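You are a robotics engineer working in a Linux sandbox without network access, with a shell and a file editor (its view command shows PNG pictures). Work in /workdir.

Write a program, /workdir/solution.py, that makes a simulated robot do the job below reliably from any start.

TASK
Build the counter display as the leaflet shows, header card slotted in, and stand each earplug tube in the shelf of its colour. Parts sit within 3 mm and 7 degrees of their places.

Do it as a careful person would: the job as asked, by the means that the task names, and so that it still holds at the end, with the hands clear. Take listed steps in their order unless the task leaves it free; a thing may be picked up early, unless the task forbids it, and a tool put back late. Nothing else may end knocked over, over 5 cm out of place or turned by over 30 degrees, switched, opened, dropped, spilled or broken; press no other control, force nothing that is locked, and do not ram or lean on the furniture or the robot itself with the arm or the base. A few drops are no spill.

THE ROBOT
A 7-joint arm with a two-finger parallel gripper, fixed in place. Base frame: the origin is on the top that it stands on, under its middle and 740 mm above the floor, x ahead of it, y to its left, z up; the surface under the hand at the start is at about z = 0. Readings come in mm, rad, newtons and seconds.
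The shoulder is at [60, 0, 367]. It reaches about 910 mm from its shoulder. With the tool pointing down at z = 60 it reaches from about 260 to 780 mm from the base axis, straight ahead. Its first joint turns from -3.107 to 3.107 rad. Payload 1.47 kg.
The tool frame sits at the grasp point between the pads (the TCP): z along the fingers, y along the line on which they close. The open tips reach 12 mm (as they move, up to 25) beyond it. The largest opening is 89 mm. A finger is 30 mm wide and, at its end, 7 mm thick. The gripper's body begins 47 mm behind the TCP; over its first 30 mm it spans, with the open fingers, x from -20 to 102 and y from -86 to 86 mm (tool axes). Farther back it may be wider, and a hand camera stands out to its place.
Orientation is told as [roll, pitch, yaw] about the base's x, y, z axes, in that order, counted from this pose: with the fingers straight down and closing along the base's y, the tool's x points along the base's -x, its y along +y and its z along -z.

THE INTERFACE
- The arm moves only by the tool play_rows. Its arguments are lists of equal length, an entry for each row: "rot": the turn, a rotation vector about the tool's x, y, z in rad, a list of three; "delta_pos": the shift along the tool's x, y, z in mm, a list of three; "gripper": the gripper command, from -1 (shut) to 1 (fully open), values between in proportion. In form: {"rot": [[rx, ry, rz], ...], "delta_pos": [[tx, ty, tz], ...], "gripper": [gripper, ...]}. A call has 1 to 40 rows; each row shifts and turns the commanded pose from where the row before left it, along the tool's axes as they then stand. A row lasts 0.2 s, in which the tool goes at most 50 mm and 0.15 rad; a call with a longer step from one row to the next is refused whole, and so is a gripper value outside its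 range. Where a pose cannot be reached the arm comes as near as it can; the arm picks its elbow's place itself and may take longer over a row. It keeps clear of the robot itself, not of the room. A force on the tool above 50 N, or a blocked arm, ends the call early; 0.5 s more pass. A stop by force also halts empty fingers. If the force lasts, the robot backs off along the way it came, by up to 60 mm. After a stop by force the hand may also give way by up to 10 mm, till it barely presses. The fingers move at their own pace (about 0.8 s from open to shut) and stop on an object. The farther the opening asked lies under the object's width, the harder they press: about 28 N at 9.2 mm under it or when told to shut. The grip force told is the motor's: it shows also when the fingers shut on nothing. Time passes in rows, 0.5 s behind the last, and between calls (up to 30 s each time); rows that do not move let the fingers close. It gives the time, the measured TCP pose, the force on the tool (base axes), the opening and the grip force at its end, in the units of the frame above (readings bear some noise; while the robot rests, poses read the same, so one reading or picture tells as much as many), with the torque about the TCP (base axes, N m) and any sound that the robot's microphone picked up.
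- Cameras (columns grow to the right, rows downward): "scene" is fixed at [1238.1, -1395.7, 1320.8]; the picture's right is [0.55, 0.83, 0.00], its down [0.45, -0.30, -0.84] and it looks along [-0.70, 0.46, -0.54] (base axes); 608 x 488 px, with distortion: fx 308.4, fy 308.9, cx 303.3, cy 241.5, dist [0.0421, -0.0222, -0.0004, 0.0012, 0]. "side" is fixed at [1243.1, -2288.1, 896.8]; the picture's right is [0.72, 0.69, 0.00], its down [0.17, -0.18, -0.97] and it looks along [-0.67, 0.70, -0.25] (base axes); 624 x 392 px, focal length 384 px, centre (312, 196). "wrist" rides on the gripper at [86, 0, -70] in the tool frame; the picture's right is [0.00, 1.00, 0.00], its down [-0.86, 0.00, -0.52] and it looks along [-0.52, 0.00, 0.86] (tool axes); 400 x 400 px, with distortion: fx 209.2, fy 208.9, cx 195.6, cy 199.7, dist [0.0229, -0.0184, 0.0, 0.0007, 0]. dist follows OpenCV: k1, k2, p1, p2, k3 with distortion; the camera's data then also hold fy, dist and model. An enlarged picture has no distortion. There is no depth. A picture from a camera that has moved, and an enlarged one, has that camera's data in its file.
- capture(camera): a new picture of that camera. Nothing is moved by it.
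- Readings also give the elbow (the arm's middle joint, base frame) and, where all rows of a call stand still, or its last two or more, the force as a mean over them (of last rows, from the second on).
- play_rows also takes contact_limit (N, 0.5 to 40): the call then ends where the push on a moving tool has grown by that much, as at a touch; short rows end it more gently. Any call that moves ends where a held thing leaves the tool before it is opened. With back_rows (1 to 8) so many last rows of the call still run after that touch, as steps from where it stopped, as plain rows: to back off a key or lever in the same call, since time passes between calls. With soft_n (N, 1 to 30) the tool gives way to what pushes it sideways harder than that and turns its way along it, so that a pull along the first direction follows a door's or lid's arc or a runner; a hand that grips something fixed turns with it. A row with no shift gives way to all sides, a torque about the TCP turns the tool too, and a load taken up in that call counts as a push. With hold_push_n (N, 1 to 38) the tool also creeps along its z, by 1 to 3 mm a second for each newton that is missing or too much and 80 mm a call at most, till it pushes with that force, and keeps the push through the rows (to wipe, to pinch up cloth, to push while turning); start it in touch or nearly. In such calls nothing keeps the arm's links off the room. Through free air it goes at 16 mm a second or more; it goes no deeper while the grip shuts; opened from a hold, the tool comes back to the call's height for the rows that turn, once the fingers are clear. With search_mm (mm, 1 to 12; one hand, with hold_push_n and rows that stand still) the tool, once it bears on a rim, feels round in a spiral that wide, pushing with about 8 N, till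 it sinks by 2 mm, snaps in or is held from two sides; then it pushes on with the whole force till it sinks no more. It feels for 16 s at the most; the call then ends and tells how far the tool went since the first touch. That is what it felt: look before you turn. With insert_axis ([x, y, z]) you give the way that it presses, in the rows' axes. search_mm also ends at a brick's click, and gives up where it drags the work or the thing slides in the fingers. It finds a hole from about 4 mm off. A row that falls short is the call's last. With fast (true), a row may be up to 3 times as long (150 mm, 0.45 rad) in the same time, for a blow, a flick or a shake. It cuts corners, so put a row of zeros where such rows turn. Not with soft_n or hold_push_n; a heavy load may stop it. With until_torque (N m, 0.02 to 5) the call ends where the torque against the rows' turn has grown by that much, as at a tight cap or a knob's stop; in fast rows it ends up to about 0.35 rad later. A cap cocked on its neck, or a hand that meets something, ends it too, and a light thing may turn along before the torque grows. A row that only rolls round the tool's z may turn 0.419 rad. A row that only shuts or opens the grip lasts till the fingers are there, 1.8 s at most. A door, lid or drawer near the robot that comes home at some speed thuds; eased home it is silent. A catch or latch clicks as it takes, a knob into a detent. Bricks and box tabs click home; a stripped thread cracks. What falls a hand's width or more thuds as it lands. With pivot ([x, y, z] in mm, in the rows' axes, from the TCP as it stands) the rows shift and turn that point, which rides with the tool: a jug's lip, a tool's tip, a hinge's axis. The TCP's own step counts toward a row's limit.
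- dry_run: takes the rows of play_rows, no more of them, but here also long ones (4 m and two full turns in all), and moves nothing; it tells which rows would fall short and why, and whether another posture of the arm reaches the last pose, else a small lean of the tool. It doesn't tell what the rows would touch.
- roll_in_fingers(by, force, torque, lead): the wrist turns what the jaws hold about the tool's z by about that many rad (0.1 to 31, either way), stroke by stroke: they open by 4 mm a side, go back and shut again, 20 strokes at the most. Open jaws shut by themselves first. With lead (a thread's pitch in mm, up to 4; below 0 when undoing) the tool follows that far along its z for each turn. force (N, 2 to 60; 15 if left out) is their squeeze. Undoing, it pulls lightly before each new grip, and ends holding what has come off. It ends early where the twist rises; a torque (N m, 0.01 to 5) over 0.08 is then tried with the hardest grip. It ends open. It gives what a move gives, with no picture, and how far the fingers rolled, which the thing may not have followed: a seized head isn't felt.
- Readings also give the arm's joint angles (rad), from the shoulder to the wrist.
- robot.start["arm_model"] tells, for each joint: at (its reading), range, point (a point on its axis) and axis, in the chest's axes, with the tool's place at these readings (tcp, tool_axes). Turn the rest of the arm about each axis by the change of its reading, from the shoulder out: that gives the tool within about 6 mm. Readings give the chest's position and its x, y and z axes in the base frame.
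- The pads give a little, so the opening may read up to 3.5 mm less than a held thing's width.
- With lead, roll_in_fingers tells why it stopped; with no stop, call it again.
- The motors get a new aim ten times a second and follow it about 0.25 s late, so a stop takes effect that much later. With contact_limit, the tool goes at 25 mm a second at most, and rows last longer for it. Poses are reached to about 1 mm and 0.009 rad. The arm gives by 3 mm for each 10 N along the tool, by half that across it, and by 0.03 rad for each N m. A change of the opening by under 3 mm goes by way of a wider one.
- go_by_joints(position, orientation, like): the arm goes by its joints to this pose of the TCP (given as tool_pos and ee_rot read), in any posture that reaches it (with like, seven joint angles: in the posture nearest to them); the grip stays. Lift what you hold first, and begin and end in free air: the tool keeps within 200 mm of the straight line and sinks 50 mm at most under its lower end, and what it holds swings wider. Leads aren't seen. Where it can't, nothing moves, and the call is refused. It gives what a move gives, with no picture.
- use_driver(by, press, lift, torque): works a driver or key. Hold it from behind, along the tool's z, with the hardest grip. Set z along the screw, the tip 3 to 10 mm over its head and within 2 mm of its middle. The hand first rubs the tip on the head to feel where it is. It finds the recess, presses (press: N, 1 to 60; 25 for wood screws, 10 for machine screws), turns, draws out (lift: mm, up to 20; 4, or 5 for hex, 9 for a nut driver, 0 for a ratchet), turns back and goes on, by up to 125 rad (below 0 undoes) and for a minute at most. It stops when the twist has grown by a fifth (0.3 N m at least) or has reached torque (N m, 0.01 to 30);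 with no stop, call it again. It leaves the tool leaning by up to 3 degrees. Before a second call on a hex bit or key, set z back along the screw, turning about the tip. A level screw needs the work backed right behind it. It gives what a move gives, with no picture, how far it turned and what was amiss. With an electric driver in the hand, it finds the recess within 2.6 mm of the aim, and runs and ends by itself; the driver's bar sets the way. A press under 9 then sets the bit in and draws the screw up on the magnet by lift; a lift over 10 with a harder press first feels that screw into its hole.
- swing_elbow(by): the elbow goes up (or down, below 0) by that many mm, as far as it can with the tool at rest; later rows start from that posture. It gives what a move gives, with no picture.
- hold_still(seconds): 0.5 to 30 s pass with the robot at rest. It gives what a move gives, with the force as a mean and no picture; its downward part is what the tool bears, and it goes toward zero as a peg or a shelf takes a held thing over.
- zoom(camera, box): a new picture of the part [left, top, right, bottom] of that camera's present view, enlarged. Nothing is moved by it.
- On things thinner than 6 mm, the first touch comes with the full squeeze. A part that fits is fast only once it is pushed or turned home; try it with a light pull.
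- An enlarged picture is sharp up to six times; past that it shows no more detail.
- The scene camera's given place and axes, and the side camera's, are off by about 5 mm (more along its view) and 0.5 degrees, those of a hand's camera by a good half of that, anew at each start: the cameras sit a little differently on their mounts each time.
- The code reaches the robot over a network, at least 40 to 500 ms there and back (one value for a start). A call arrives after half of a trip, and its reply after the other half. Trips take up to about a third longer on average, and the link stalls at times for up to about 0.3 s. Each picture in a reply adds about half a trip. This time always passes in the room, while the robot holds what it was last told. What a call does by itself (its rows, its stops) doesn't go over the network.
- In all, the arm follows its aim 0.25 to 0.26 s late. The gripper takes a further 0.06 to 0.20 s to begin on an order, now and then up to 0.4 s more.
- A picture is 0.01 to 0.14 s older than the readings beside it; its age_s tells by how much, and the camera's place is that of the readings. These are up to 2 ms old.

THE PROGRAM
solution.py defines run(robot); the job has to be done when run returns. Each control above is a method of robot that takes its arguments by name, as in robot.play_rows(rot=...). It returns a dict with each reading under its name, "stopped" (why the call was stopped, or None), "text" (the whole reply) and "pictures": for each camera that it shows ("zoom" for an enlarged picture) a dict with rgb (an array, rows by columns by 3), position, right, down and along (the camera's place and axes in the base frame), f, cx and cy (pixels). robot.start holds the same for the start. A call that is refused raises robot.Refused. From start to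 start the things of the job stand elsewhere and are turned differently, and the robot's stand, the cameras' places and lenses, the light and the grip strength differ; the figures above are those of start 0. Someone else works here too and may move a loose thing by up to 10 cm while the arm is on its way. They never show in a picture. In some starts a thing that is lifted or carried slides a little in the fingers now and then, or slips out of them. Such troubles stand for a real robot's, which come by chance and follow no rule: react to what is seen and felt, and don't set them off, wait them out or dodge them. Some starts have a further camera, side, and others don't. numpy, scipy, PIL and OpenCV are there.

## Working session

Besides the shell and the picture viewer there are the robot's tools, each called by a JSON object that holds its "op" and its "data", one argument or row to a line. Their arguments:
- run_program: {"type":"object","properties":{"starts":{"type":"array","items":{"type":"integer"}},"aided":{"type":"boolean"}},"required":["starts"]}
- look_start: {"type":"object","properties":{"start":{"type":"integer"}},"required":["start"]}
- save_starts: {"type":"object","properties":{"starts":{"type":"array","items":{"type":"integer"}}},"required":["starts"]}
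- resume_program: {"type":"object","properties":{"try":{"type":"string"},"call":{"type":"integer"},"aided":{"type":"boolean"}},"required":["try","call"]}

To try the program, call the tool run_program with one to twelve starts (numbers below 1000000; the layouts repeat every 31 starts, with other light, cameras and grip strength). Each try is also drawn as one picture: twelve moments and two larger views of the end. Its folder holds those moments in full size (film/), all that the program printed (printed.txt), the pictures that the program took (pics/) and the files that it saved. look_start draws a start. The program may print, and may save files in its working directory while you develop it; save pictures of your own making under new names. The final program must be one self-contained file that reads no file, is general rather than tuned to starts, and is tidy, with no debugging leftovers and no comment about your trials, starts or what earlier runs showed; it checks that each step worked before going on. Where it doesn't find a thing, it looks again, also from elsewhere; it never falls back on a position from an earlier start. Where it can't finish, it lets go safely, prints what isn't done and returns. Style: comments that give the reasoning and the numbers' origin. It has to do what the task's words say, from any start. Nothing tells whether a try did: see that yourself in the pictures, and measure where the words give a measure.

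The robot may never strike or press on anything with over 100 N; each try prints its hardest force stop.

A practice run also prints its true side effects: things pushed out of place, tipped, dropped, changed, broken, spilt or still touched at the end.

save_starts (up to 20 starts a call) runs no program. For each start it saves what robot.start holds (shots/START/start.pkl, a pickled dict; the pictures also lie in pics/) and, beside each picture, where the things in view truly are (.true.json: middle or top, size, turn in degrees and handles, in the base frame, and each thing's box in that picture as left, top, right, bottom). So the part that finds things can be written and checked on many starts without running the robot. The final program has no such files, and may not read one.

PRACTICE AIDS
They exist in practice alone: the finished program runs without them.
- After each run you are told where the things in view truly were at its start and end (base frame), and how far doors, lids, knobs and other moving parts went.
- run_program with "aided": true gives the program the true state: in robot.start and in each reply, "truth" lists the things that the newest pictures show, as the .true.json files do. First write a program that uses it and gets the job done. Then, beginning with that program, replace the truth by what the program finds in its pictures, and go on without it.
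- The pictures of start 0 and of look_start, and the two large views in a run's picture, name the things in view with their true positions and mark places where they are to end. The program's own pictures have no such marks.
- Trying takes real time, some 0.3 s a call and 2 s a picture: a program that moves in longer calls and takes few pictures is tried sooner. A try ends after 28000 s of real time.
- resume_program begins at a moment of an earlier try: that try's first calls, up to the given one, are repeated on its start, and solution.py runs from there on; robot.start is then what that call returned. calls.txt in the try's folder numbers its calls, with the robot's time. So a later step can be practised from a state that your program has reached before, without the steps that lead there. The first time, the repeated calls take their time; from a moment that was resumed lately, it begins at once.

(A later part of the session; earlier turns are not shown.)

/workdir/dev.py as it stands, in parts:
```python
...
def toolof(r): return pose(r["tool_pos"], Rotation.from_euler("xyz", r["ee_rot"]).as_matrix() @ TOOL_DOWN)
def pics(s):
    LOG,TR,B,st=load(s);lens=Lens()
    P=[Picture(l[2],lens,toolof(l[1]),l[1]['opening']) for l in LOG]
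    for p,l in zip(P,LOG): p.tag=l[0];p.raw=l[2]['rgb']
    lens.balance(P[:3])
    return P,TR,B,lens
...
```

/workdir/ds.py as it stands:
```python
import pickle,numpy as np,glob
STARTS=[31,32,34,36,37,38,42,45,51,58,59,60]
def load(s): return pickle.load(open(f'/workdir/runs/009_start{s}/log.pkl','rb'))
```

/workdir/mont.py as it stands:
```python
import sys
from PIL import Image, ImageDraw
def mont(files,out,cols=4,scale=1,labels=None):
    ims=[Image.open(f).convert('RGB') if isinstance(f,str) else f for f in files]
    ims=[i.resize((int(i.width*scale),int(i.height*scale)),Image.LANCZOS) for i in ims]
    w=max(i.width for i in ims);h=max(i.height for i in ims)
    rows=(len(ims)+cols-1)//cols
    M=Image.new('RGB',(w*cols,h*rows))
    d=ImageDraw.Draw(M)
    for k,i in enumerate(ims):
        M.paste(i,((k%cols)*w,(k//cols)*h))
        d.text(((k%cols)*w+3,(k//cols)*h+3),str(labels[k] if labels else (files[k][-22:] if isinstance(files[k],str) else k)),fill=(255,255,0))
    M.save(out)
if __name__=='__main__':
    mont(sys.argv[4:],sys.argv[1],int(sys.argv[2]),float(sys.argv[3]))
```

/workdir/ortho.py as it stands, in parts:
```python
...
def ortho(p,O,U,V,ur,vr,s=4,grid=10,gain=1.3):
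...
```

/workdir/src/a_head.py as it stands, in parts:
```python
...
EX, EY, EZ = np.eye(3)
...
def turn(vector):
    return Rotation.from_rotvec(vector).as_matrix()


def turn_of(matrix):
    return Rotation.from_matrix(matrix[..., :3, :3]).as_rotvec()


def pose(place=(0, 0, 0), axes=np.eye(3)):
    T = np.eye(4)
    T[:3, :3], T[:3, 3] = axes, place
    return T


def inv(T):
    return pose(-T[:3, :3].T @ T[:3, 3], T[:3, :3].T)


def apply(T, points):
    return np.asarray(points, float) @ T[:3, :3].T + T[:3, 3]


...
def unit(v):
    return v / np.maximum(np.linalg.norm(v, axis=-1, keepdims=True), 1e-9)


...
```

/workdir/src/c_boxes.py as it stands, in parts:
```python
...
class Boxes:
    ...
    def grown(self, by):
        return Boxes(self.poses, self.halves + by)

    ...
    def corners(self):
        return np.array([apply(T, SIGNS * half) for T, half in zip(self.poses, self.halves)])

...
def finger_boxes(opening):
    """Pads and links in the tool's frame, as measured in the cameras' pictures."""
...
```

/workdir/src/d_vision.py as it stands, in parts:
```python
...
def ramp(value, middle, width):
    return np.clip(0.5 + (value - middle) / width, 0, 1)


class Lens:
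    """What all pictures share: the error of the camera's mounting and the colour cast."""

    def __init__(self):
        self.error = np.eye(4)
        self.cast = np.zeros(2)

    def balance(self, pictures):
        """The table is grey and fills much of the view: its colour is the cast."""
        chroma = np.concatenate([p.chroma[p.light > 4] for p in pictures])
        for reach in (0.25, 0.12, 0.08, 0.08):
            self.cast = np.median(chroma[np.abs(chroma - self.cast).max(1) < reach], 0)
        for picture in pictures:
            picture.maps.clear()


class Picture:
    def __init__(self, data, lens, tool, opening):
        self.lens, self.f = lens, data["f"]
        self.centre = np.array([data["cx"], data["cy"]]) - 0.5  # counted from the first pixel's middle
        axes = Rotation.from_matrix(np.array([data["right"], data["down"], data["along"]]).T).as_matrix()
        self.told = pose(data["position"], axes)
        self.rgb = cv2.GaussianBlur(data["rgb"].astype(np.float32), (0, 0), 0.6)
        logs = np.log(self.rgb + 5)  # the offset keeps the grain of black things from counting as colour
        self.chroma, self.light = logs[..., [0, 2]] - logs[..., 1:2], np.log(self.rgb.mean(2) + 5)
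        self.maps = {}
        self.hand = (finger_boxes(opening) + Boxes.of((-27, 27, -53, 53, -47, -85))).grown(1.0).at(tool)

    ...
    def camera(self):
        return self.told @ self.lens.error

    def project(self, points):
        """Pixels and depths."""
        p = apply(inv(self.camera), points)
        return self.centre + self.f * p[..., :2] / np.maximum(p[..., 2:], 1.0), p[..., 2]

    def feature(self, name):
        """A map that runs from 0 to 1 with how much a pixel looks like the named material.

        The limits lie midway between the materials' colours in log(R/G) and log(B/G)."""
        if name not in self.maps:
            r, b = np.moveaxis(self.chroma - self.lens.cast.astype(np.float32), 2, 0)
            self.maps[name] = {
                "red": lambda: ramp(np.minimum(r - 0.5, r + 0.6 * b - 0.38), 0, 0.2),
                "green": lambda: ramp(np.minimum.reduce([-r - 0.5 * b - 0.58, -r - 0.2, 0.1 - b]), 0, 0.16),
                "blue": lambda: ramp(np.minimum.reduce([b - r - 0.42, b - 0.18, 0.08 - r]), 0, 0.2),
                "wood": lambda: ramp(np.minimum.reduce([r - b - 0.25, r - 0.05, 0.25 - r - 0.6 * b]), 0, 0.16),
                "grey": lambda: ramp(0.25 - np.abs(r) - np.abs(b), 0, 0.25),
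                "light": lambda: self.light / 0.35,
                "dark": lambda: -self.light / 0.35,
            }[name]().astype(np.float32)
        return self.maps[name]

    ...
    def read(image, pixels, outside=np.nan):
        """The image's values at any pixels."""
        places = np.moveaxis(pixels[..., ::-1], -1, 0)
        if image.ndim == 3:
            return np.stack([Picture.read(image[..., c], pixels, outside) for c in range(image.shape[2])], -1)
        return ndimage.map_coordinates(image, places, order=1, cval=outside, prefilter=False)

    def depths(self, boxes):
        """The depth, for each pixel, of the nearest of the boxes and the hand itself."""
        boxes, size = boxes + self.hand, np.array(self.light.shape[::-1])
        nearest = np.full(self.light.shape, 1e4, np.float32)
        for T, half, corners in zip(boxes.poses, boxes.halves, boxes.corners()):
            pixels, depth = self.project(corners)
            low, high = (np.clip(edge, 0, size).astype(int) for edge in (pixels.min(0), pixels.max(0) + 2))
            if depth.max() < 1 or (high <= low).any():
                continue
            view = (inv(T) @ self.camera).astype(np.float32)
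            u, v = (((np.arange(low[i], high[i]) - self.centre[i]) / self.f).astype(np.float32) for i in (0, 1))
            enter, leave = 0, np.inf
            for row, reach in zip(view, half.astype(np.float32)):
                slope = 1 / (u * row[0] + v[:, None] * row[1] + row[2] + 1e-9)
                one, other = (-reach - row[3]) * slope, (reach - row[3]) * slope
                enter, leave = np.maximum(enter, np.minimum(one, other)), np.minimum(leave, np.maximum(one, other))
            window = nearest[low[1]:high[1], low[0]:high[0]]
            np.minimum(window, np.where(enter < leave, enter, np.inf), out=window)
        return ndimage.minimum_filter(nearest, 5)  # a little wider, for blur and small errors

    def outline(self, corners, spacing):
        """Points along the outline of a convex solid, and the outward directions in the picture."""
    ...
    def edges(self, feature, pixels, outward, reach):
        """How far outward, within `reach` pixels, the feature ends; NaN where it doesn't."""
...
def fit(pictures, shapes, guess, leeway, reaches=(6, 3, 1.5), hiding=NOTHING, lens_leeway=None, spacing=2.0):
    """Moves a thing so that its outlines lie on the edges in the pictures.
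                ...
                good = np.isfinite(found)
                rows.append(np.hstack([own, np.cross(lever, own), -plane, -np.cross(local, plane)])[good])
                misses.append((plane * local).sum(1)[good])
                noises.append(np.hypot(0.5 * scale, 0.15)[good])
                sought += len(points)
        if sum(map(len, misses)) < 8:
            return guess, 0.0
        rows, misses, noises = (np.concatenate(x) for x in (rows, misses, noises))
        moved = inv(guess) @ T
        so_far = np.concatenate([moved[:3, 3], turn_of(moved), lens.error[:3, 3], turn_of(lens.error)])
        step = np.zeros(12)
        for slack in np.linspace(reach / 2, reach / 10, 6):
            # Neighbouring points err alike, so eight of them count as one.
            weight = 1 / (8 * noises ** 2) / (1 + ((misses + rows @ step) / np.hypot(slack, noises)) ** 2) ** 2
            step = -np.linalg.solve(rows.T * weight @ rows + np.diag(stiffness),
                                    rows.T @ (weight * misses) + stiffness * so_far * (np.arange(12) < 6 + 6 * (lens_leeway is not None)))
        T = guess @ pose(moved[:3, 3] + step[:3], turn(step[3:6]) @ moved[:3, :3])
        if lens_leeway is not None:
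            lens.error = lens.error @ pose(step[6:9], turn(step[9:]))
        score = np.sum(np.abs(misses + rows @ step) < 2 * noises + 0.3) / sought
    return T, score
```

View /workdir/v/a.png

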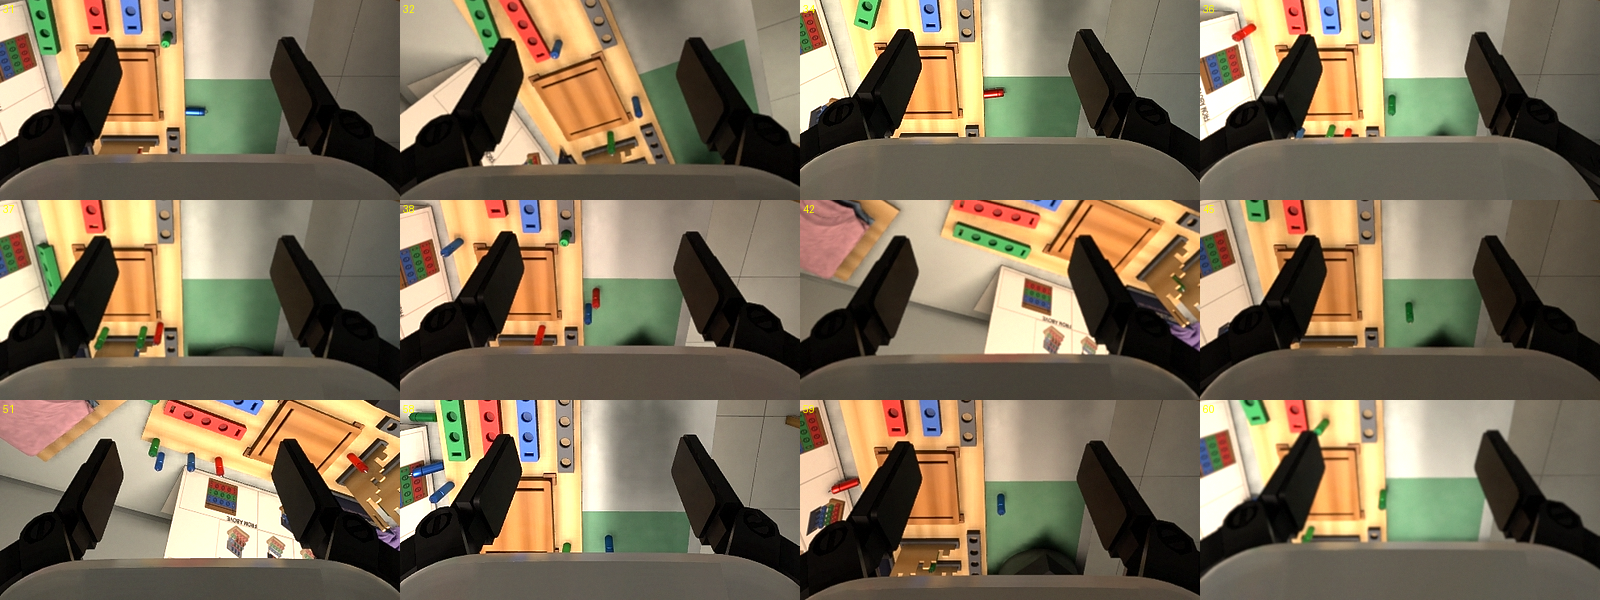

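```bash
cd /workdir && cat > /tmp/a.py <<'E'
import sys;sys.path.insert(0,'/workdir')
from dev import *
for s in (34,36):
    P,TR,B,lens=pics(s);LOG,_,_,st=load(s)
    w=st['pictures']['wrist'];M0=inv(toolof(st))@pose(w['position'],np.array([w['right'],w['down'],w['along']]).T);print('start',M0[:3,3])
    for p,l in zip(P,LOG):
        M=inv(toolof(l[1]))@p.told
        print(s,M[:3,3],turn_of(inv(M0)@M)*1000,l[1]['tool_pos'],l[1]['ee_rot'],np.array(l[2]['position']))
print({k:v for k,v in LOG[3][2].items() if k!='rgb'})
L=pickle.load(open('runs/007_start23/log.pkl','rb'))
for l in L[:12]:
    w=l[2];M=inv(toolof(l[1]))@pose(w['position'],np.array([w['right'],w['down'],w['along']]).T);print(l[0],M[:3,3])
E
python3 /tmp/a.py | cut -c1-400
```

```text
start [ 86.4    0.23 -69.3 ]
34 [ 87.64   0.2  -68.76] [ 0.49 -0.28  1.32] [312.7, 212.9, 400.4] [0.003, 0.501, -2.437] [346.1 241.3 502.8]
34 [ 87.82  -0.33 -68.96] [ 0.51 -0.07  1.51] [390.3, 0.2, 399.5] [0.0, 0.504, -3.14] [433.9   0.6 502.3]
34 [ 87.6   -0.86 -69.23] [1.17 0.2  1.5 ] [312.4, -212.6, 399.8] [0.0, 0.501, 2.442] [ 346.3 -240.   502.6]
34 [ 87.76  -0.32 -69.26] [ 1.56 -1.22 -0.04] [731.0, 10.4, 303.3] [0.002, 0.218, 3.138] [801.7  10.6 389.9]
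34 [ 88.14   0.02 -69.34] [ 1.45 -0.68  0.47] [735.8, 223.9, 303.7] [0.0, 0.22, -2.749] [801.3 251.  390.6]
34 [ 87.84   0.25 -69.43] [ 0.55 -0.01  0.33] [579.3, 176.5, 313.2] [0.0, 0.087, -1.966] [610.9 251.6 390. ]
34 [ 87.5    0.7  -69.11] [-0.43 -0.86 -0.06] [609.6, -34.8, 288.8] [-0.005, 0.48, -1.572] [610.7  10.9 390.5]
34 [ 87.41   0.69 -69.15] [-0.43  0.06  1.22] [409.8, -34.6, 288.6] [0.0, 0.48, -1.571] [410.5  11.  390.3]
34 [ 86.83   1.01 -69.15] [ 1.94 -0.6  -0.14] [436.4, 186.4, 303.9] [0.0, 0.221, -1.184] [411.1 251.2 390.4]
34 [ 86.77   1.08 -69.54] [ 0.35 -0.68  0.7 ] [258.7, 200.5, 303.3] [0.004, 0.22, -0.783] [210.  250.1 390.1]
34 [ 86.93   0.55 -69.33] [-0.05  0.56  1.67] [273.1, 67.2, 295.7] [0.0, 0.346, -1.176] [251.2 121.2 390.4]
34 [ 86.78  -0.84 -69.16] [ 0.45 -0.51  0.78] [489.7, 139.7, 223.4] [0.0, 0.094, 1.574] [490.8  59.8 300.4]
34 [ 88.1   -0.33 -69.38] [-0.24 -1.35  0.18] [490.9, 130.1, 234.0] [-0.003, -0.04, 3.138] [581.7 129.9 299.8]
34 [ 87.33   0.56 -69.37] [-0.62 -0.36  1.39] [489.5, 110.7, 234.2] [0.0, -0.038, -1.569] [489.9 200.6 300.2]
34 [ 86.56   0.27 -69.43] [ 1.38 -0.93  0.26] [488.9, 129.6, 234.7] [0.002, -0.039, -0.003] [399.7 130.  300.7]
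start [ 86.5  -0.6 -69. ]
36 [ 85.18   0.22 -69.53] [-0.9  -0.38 -0.3 ] [312.6, 212.9, 399.5] [0.0, 0.501, -2.44] [344.3 239.4 501.4]
36 [ 85.56   0.57 -69.21] [-1.78 -1.48  0.3 ] [389.6, -0.1, 400.3] [0.0, 0.501, -3.14] [431.4  -0.6 502.1]
36 [ 86.01   0.6  -69.06] [-1.02  0.25 -0.13] [312.4, -212.5, 400.1] [0.002, 0.499, 2.442] [ 344.6 -240.2  501.9]
36 [ 86.16   0.84 -69.06] [-1.57 -0.44  0.55] [487.9, -333.6, 303.8] [-0.002, 0.22, 2.358] [ 536.1 -383.   390. ]
36 [ 85.71   0.66 -69.06] [-1.73  0.24  0.93] [643.3, -186.6, 303.3] [-0.004, 0.22, 2.749] [ 706.3 -213.7  389.4]
36 [ 85.18   0.4  -69.16] [-1.23 -0.4  -0.8 ] [499.1, -109.5, 313.6] [0.0, 0.087, -2.749] [572.1 -79.7 389.9]
36 [ 85.26   0.01 -69.58] [-1.19 -0.77 -0.56] [371.9, -280.2, 289.1] [-0.005, 0.478, -2.361] [ 403.2 -249.7  390.1]
36 [ 85.03  -0.21 -69.11] [-1.09 -0.68 -0.17] [431.5, -5.8, 303.6] [0.0, 0.22, -1.571] [431.3  62.1 389.6]
36 [ 85.28  -0.58 -69.06] [-0.18 -1.04 -0.33] [316.9, 140.9, 303.9] [0.003, 0.22, -1.183] [290.4 203.7 389.9]
36 [ 85.83  -0.9  -68.96] [-0.38 -0.44  0.26] [291.0, 58.8, 303.9] [0.002, 0.224, -0.391] [227.4  83.9 390.2]
36 [ 86.79  -0.23 -68.86] [-0.45  1.41  1.57] [409.5, -70.4, 224.0] [0.001, 0.089, 0.787] [ 353.  -127.5  300.3]
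36 [ 85.98   0.54 -69.09] [-2.65 -0.62 -0.14] [403.4, -79.3, 234.3] [0.004, -0.04, 2.356] [ 465.9 -142.2  299.9]
36 [ 84.9    0.09 -69.19] [-0.88  0.62 -0.61] [389.6, -92.3, 234.3] [-0.002, -0.037, -2.36] [451.8 -30.9 300.3]
36 [ 85.61  -0.77 -69.2 ] [0.19 0.23 1.29] [402.7, -77.4, 234.2] [-0.004, -0.038, -0.787] [340.1 -15.3 300.1]
{'position': array([ 536.1, -383. ,  390. ]), 'right': array([-0.71, -0.71, -0.  ]), 'down': array([-0.67,  0.67,  0.32]), 'along': array([-0.22,  0.23, -0.95]), 'f': 203.8, 'cx': 195.7, 'cy': 199.5, 'age_s': 0.053}
pre [ 86.22  -0.78 -70.04]
hand [ 86.6   -0.86 -69.8 ]
handz [ 86.6   -0.76 -69.8 ]
hover [ 86.6   -0.38 -69.7 ]
after [ 86.3  -0.5 -70. ]
pre [ 86.44  -0.69 -69.73]
hand [ 86.6   -0.87 -69.81]
handz [ 86.6   -0.87 -69.71]
hover [ 86.52  -0.89 -69.84]
after [ 86.39  -0.18 -69.56]
pre [ 85.61  -0.34 -70.24]
hand [ 85.73  -0.23 -69.49]
```

```bash
cd /workdir && python3 - <<'E'
import re
s=open('src/d_vision.py').read()
s=s.replace('''    """What all pictures share: the error of the camera's mounting and the colour cast."""

    def __init__(self):
        self.error = np.eye(4)
        self.cast = np.zeros(2)
''','''    """What all pictures share: the camera's pose on the tool and the colour cast."""

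    def __init__(self, data, tool):
        axes = Rotation.from_matrix(np.array([data["right"], data["down"], data["along"]]).T).as_matrix()
        self.nominal = inv(tool) @ pose(data["position"], axes)
        self.mount, self.cast = self.nominal, np.zeros(2)
''')
s=s.replace('''        self.lens, self.f = lens, data["f"]
''','''        self.lens, self.tool, self.f = lens, tool, data["f"]
''')
s=s.replace('''        axes = Rotation.from_matrix(np.array([data["right"], data["down"], data["along"]]).T).as_matrix()
        self.told = pose(data["position"], axes)
''','')
s=s.replace("return self.told @ self.lens.error","return self.tool @ self.lens.mount")
s=s.replace('''        nearest = np.full(self.light.shape, 1e4, np.float32)
''','''        nearest = np.full(self.light.shape, 1e4, np.float32)
        nearest[int(max(0, self.centre[1] + 0.64 * self.f)):] = 0  # the camera's own housing
''')
s=s.replace('''(finger_boxes(opening) + Boxes.of((-27, 27, -53, 53, -47, -85))).grown(1.0).at(tool)''','''finger_boxes(opening).at(tool)''')
s=s.replace('''        moved = inv(guess) @ T
        so_far = np.concatenate([moved[:3, 3], turn_of(moved), lens.error[:3, 3], turn_of(lens.error)])
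''','''        moved, error = inv(guess) @ T, np.eye(4) if lens_leeway is None else inv(lens.nominal) @ lens.mount
        so_far = np.concatenate([moved[:3, 3], turn_of(moved), error[:3, 3], turn_of(error)])
''')
s=s.replace('''stiffness * so_far * (np.arange(12) < 6 + 6 * (lens_leeway is not None)))''','''stiffness * so_far)''')
s=s.replace("lens.error = lens.error @ pose(","lens.mount = lens.mount @ pose(")
open('src/d_vision.py','w').write(s)
s=open('dev.py').read()
s=s.replace("lens=Lens()","lens=Lens(st['pictures']['wrist'],toolof(st))")
s+='''
def bc(*s): return Boxes.of(s).corners()[0]
def dims(sets,feature,span,reach=1.5):
    """sets: list of (pictures,T,hiding); refine the six faces of a box"""
    span=np.array(span,float)
    for it,rc in enumerate((reach*2,reach,reach)):
        A=[];b=[]
        for P,T,hid in sets:
            for p in P:
                if not hasattr(p,'cov'): p.cov=p.depths(hid)
                pts,out=p.outline(apply(T,bc(*span)),1.0)
                if not len(pts): continue
                px,d=p.project(pts);ok=p.read(p.cov,px,0)>d-4
                if not ok.any(): continue
                pts,out,px,d=pts[ok],out[ok],px[ok],d[ok]
                f=p.edges(feature,px,out,max(2,rc*p.f/d.mean()))
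                pl=unit(np.column_stack([out,-((out*(px-p.centre)).sum(1)+f)/p.f]));loc=apply(inv(p.camera),pts)
                own=pl@p.camera[:3,:3].T@T[:3,:3];l=apply(inv(T),pts)
                J=np.stack([own[:,k//2]*(np.abs(l[:,k//2]-span[k])<1e-4) for k in range(6)],1)
                g=np.isfinite(f);w=1/np.hypot(.5*d/p.f,.15)
                A.append((J*w[:,None])[g]);b.append(((pl*loc).sum(1)*w)[g])
        A=np.concatenate(A);b=np.concatenate(b);x=np.zeros(6)
        for _ in range(8):
            w=1/(1+((b+A@x)/1.5)**2)**2
            x=-np.linalg.solve(A.T*w@A+np.eye(6)*3,A.T@(w*b))
        span+=x
    return span,np.median(np.abs(b+A@x)),len(b)
'''
open('dev.py','w').write(s)
E
cat > /tmp/a.py <<'E'
import sys;sys.path.insert(0,'/workdir')
from dev import *
D={'board':('wood',[-340,340,-140,140,0,11]),'rr':('grey',[110,320,-126,-94,11,23]),'rl':('grey',[-299,-131,-126,-94,11,23])}
S=[pics(s) for s in (31,34,36,42,58,60)]
for rnd in range(2):
  sets=[]
  for P,TR,B,lens in S:
    t=time.time()
    T,sc=fit(P,[(f,bc(*s)) for f,s in D.values()],B,[20,20,1,.001,.001,.1],(8,4,2,1.5),lens_leeway=[3,3,3,.005,.005,.005],spacing=4)
    e=inv(lens.nominal)@lens.mount;d=inv(B)@T
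    print(d[:3,3],turn_of(d)*1000,round(sc,2),e[:3,3],turn_of(e)*1000,round(time.time()-t,1))
    sets.append((P[3:],T,NOTHING))
  for k,(f,s) in list(D.items()):
    r=dims(sets,f,s,2);print(k,r)
    if k!='board': D[k]=(f,r[0])
pickle.dump([(s[3].mount,t[1]) for s,t in zip(S,sets)],open('/tmp/cal.pkl','wb'))
for k,f,s in (('h1','grey',[-180,-160,-75,75,11,23]),('h2','grey',[-260,-240,-75,75,11,23]),('s1','dark',[71,79,-66.5,66.5,26.9,27]),('s2','dark',[-79,-71,-66.5,66.5,26.9,27])):
    print(k,dims([(P[-4:] if k[0]=='s' else P,T,h) for P,T,h in sets],f,s,2))
E
python3 /tmp/a.py
```

```text
[ 0.02 -0.26 -0.58] [ 0.14 -0.16 -0.23] 0.84 [-1.05  0.23 -3.79] [ 4.37 -1.42  1.51] 0.2
[-0.06 -0.11  0.08] [ 0.13 -0.64 -1.78] 0.89 [-0.14  4.4  -5.59] [ 2.63 -0.32  2.22] 0.2
[-0.28  0.09 -1.19] [-0.04  0.65 -0.13] 0.87 [ 1.97  1.59 -8.84] [ 4.4  -0.61 12.34] 0.2
[-0.11  0.04 -0.4 ] [ 0.07  0.74 -0.34] 0.85 [ 1.09  1.83 -2.39] [-0.5  -1.63  5.97] 0.2
[-0.03 -0.15 -0.59] [ 0.12 -0.36 -0.44] 0.9 [-0.96  0.66 -2.56] [ 1.29  3.04 -1.95] 0.2
[ 0.13 -0.17 -0.27] [ 0.58  0.16 -0.77] 0.74 [-2.92  5.02 -3.03] [ 3.86 -1.32  4.26] 0.2
board (array([-339.78,  339.53, -139.84,  139.89,   11.14,   13.22]), np.float64(0.3274206739369787), 23167)
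rr (array([ 110.34,  321.08, -126.51,  -93.87,   13.11,   21.65]), np.float64(0.35106762160872185), 7474)
rl (array([-300.06, -131.33, -126.66,  -93.73,   13.51,   21.9 ]), np.float64(0.4239041186527792), 4092)
[-0.04 -0.2  -0.57] [-0.02 -0.44 -0.29] 0.85 [-1.06  0.31 -3.84] [ 4.44 -1.37  1.51] 0.2
[-0.02 -0.04  0.19] [-0.15 -0.66 -1.68] 0.9 [-0.13  4.53 -5.71] [ 2.81 -0.29  2.26] 0.2
[-0.3   0.16 -1.16] [-0.25  0.55 -0.11] 0.88 [ 2.02  1.58 -8.99] [ 4.24 -0.72 12.34] 0.2
[-0.1   0.1  -0.36] [-0.05  0.79 -0.24] 0.86 [ 1.17  1.83 -2.51] [-0.75 -1.76  5.72] 0.2
[-0.07 -0.09 -0.46] [-0.17 -0.53 -0.32] 0.9 [-0.95  0.67 -2.73] [ 1.2   3.06 -2.05] 0.2
[-0.01 -0.1  -0.33] [ 0.27 -0.05 -0.51] 0.75 [-2.82  4.97 -3.03] [ 3.76 -1.47  4.08] 0.2
board (array([-339.75,  339.54, -139.89,  139.84,   11.19,   12.8 ]), np.float64(0.3171884256030687), 23196)
rr (array([ 110.39,  321.14, -126.6 ,  -93.95,   13.19,   21.62]), np.float64(0.3443204968564219), 7479)
rl (array([-300.07, -131.22, -126.74,  -93.84,   13.47,   21.93]), np.float64(0.4025898186521347), 4061)
h1 (array([-182.68, -157.76,  -73.41,   73.25,   14.2 ,   20.85]), np.float64(0.39950970346277614), 2879)
h2 (array([-262.6 , -237.79,  -73.39,   73.12,   13.79,   20.87]), np.float64(0.33049166821619724), 1795)
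s1 (array([ 71.02,  80.  , -67.15,  68.31,  27.49,  22.67]), np.float64(0.6028997153145337), 3827)
s2 (array([-79.92, -71.03, -67.51,  67.54,  27.25,  23.02]), np.float64(0.4198755406005459), 3907)
```

```bash
cd /workdir && cat >> dev.py <<'E'
def orth(p,T,O,U,V,ur,vr,s=4,grid=10,gain=1.3):
    import ortho as o
    C=inv(T)@p.camera
    return o.ortho(dict(position=C[:3,3],right=C[:3,0],down=C[:3,1],along=C[:3,2],f=p.f,cx=p.centre[0]+.5,cy=p.centre[1]+.5,rgb=p.raw),O,U,V,ur,vr,s,grid,gain)
E
cat > /tmp/a.py <<'E'
import sys;sys.path.insert(0,'/workdir')
from dev import *
C=pickle.load(open('/tmp/cal.pkl','rb'))
P,TR,B,lens=pics(34);lens.mount,T=C[1]
ims=[orth(p,T,[0,0,27],EX,EY,(50,140),(-135,-40),s=5) for p in P[-4:]]+[orth(p,T,[0,0,27],EX,EY,(-140,-50),(0,95),s=5) for p in P[-4:]]
for p in P[-4:]: print((inv(T)@p.camera)[:3,3])
mont(ims,'v/a.png',4)
E
python3 /tmp/a.py
```

```text
[  20.27 -118.18  307.4 ]
[109.68 -50.36 306.78]
[ 19.63  19.05 307.23]
[-69.19 -50.31 307.69]
```

View /workdir/v/a.png

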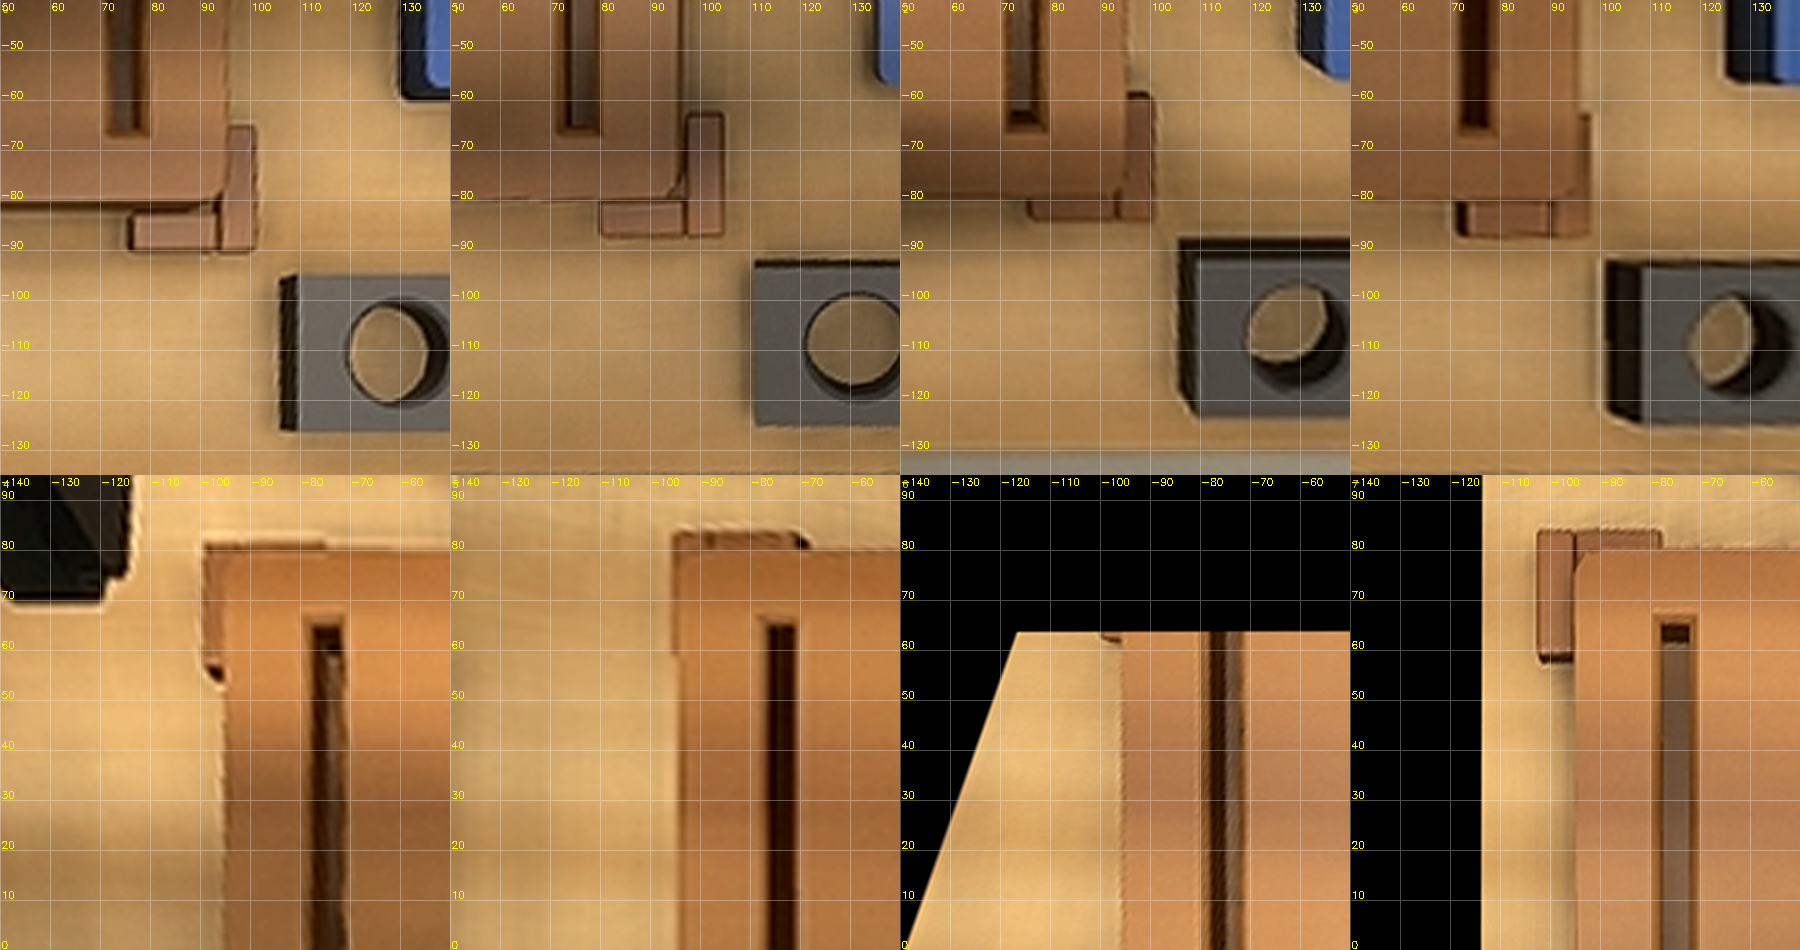

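```bash
cd /workdir && python3 - <<'E'
s=open('src/d_vision.py').read()
s=s.replace('''                "grey": lambda: ramp(0.25 - np.abs(r) - np.abs(b), 0, 0.25),
''','''                "warm": lambda: (self.rgb[..., 0] - self.rgb[..., 2]) / 60,
                "cold": lambda: (self.rgb[..., 2] - self.rgb[..., 0]) / 60,
                "brown": lambda: r / 0.12,
''')
open('src/d_vision.py','w').write(s)
E
cat > /tmp/a.py <<'E'
import sys;sys.path.insert(0,'/workdir')
from dev import *
D={'board':('warm',[-340,340,-140,140,10.9,11]),'rr':('cold',[110,320,-126,-94,11,23]),'rl':('cold',[-299,-131,-126,-94,11,23]),'pl':('brown',[-95,95,-80,80,11,27])}
S=[pics(s) for s in STARTS]
for rnd in range(1):
  sets=[]
  for P,TR,B,lens in S:
    t=time.time()
    T,sc=fit(P,[(f,bc(*s)) for f,s in D.values()],B,[20,20,.5,.0005,.0005,.1],(8,4,2,1.5),lens_leeway=[4,4,6,.008,.008,.008],spacing=4)
    e=inv(lens.nominal)@lens.mount;d=inv(B)@T
    # finger check: pad tips, as a thing in the tool frame
    F=[]
    for p in P[-4:]:
        h=p.hand;p.hand=Boxes.of((0,1,0,1,-999,-998))
        sh=[('dark',bc(-15.5,15.5,s*44.5,s*51.5,12,-10)) for s in (-1,1)]
        G,s2=fit([p],sh,p.tool,[3,3,.001,.0001,.0001,.0001],(3,1.5,1),spacing=1);p.hand=h;F.append((inv(p.tool)@G)[:2,3])
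    print(d[:3,3],turn_of(d)*1000,round(sc,2),e[:3,3],turn_of(e)*1000,np.median(F,0))
    sets.append((P[3:],T,NOTHING))
  for k,(f,s) in list(D.items()):
    r=dims(sets,f,s,2);print(k,r)
pickle.dump([(s[3].mount,t[1]) for s,t in zip(S,sets)],open('/tmp/cal.pkl','wb'))
for k,f,s in (('h1','cold',[-182,-158,-73,73,11,21]),('h2','cold',[-262,-238,-73,73,11,21]),('h3','cold',[-260,-160,100,124,11,21])):
    print(k,dims([(P,T,h) for P,T,h in sets],f,s,2))
E
python3 /tmp/a.py
```

```text
[ 0.04 -0.1  -0.28] [-0.11 -0.06 -0.32] 0.84 [-0.99  0.29 -3.47] [ 4.74 -1.58  1.56] [ 0.64 -0.4 ]
[-0.01  0.14  0.01] [-0.06 -0.03 -0.49] 0.86 [-1.64  0.4  -0.05] [-0.07 -0.41  3.23] [ 0.74 -0.15]
[0.06 0.03 0.21] [-0.18 -0.08 -1.92] 0.88 [-0.03  4.5  -5.21] [ 3.14 -0.45  2.3 ] [ 0.54 -0.37]
[-0.3   0.24 -0.43] [-0.15  0.45 -0.85] 0.85 [ 2.09  2.05 -9.05] [ 5.26 -0.9  12.96] [ 0.51 -0.38]
[-0.21  0.31 -0.47] [0.15 0.39 0.29] 0.84 [ 0.14  2.26 -0.35] [4.54 2.74 0.8 ] [ 0.1  -0.23]
[-0.2   0.23 -0.17] [-0.04  0.15 -0.94] 0.85 [-1.79  3.23 -2.1 ] [ 2.    1.86 -3.05] [ 0.64 -0.28]
[-0.4   0.12 -0.03] [-0.09  0.4  -0.31] 0.81 [ 1.21  1.26 -2.39] [-1.99 -1.96  5.65] [ 0.52 -0.23]
[-0.26  0.34 -0.43] [-0.07  0.52  0.63] 0.85 [-3.02  1.2  -5.07] [ 5.17  3.87 -2.89] [ 0.78 -0.43]
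[-0.18  0.15 -0.08] [-0.03  0.33 -0.65] 0.82 [-2.44 -1.27 -3.59] [6.02 1.57 3.09] [ 0.52 -0.39]
[-0.05 -0.01 -0.41] [-0.13  0.07 -0.55] 0.89 [-0.69  0.53 -2.22] [ 1.14  2.35 -2.26] [ 0.74 -0.39]
[-0.22  0.24 -0.42] [-0.16  0.14 -0.89] 0.87 [-3.26 -1.4   1.99] [4.73 2.15 2.4 ] [0.54 0.03]
[-0.13 -0.14 -0.23] [ 0.08  0.18 -0.76] 0.73 [-2.74  4.86 -2.73] [ 3.73 -1.77  3.98] [ 0.55 -0.18]
board (array([-339.74,  339.62, -139.89,  139.8 ,   12.55,   10.71]), np.float64(0.3373754116663703), 45804)
rr (array([ 110.34,  321.08, -126.51,  -94.05,   11.35,   21.55]), np.float64(0.3053133970531182), 14974)
rl (array([-299.75, -131.11, -126.61,  -94.09,   11.43,   21.82]), np.float64(0.3283731740087453), 8350)
pl (array([-95.61,  95.5 , -80.49,  80.64,  16.86,  26.79]), np.float64(0.7030631507527659), 31273)
h1 (array([-182.38, -158.19,  -73.22,   73.09,   11.57,   20.53]), np.float64(0.336632321012938), 6550)
h2 (array([-262.51, -237.98,  -73.26,   72.93,   11.79,   21.08]), np.float64(0.30596174317976993), 3767)
h3 (array([-259.6 , -155.2 ,  101.97,  122.98,   11.93,   23.45]), np.float64(0.3998174949223382), 3654)
```

```bash
cd /workdir && cat > /tmp/a.py <<'E'
import sys;sys.path.insert(0,'/workdir')
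from dev import *
C=pickle.load(open('/tmp/cal.pkl','rb'))
ims=[]
for i,s in enumerate(STARTS):
    P,TR,B,lens=pics(s);lens.mount,T=C[i]
    lf=[t for t in TR if t['name']=='display leaflet']
    if not lf: continue
    lf=lf[0];L=pose([*lf['centre'][:2],0],turn(EZ*np.radians(lf['yaw'])))
    u,v=np.meshgrid(np.arange(-220,220,2.),np.arange(310,-20,-2.))
    cov=[p.depths(NOTHING) for p in P]
    def tex(x,u=u,v=v):
        F=L@pose([0,x[0],0],turn(EZ*x[2])@turn(EX*x[1]));X=apply(F,np.stack([u,v,0*u],-1));o=[]
        for p,c in zip(P[:-4],cov):
            px,d=p.project(X);a=p.read(p.light,px);a[~(p.read(c,px,0)>d)]=np.nan;o.append(a)
        return np.array(o)
    def cost(x):
        t=tex(x*[1,.005,.005])[:,20:-15,10:-10];t=t-np.nanmedian(t,axis=(1,2),keepdims=True);return np.nanmean(np.minimum(np.nanvar(t,0),.1))*1000
    import warnings;warnings.simplefilter('ignore')
    r=minimize(cost,[-96,220,0],method='Powell',options=dict(xtol=.1,ftol=1e-3));x=r.x*[1,.005,.005]
    print(s,(inv(T)@L)[:2,3],x*[1,57.3,57.3],round(r.fun,1))
    if i in(3,10):
        u,v=np.meshgrid(np.arange(-220,220,.5),np.arange(310,-20,-.5))
        F=L@pose([0,x[0],0],turn(EZ*x[2])@turn(EX*x[1]));X=apply(F,np.stack([u,v,0*u],-1));o=[]
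        for p,c in zip(P[:-4],cov):
            px,d=p.project(X);a=p.read(p.rgb,px);a[~(p.read(c,px,0)>d)]=np.nan;o.append(a)
        im=np.nan_to_num(np.nanmedian(o,0)*1.3).clip(0,255).astype(np.uint8)
        for a in range(-200,220,50): im[::3,(a+220)*2]=(0,0,255);cv2.putText(im,str(a),((a+220)*2,655),0,.4,(0,0,255))
        for a in range(0,310,50): im[(310-a)*2,::3]=(0,0,255);cv2.putText(im,str(a),(0,(310-a)*2),0,.4,(0,0,255))
        ims.append(Image.fromarray(im))
mont(ims,'v/a.png',2)
E
python3 /tmp/a.py
```

```text
32 [-23.12 266.84] [-99.36  60.18  -0.01] 1.1
34 [ 39.4  279.04] [-99.84  60.09  -0.36] 0.6
36 [-28.2  265.18] [-99.28  60.07  -0.19] 1.4
38 [-24.09 268.02] [-98.79  60.31  -0.01] 1.1
42 [-32.68 274.87] [-98.96  60.13  -0.38] 26.9
45 [  0.44 269.34] [-98.4   60.19  -0.09] 1.3
51 [  6.   274.86] [-100.52   59.77    0.5 ] 32.7
58 [ -5.1  272.01] [-98.62  59.96  -0.51] 3.0
59 [ 53.73 272.32] [-98.83  59.96  -0.43] 1.6
60 [  2.92 276.14] [-98.71  60.44  -0.71] 0.9
```

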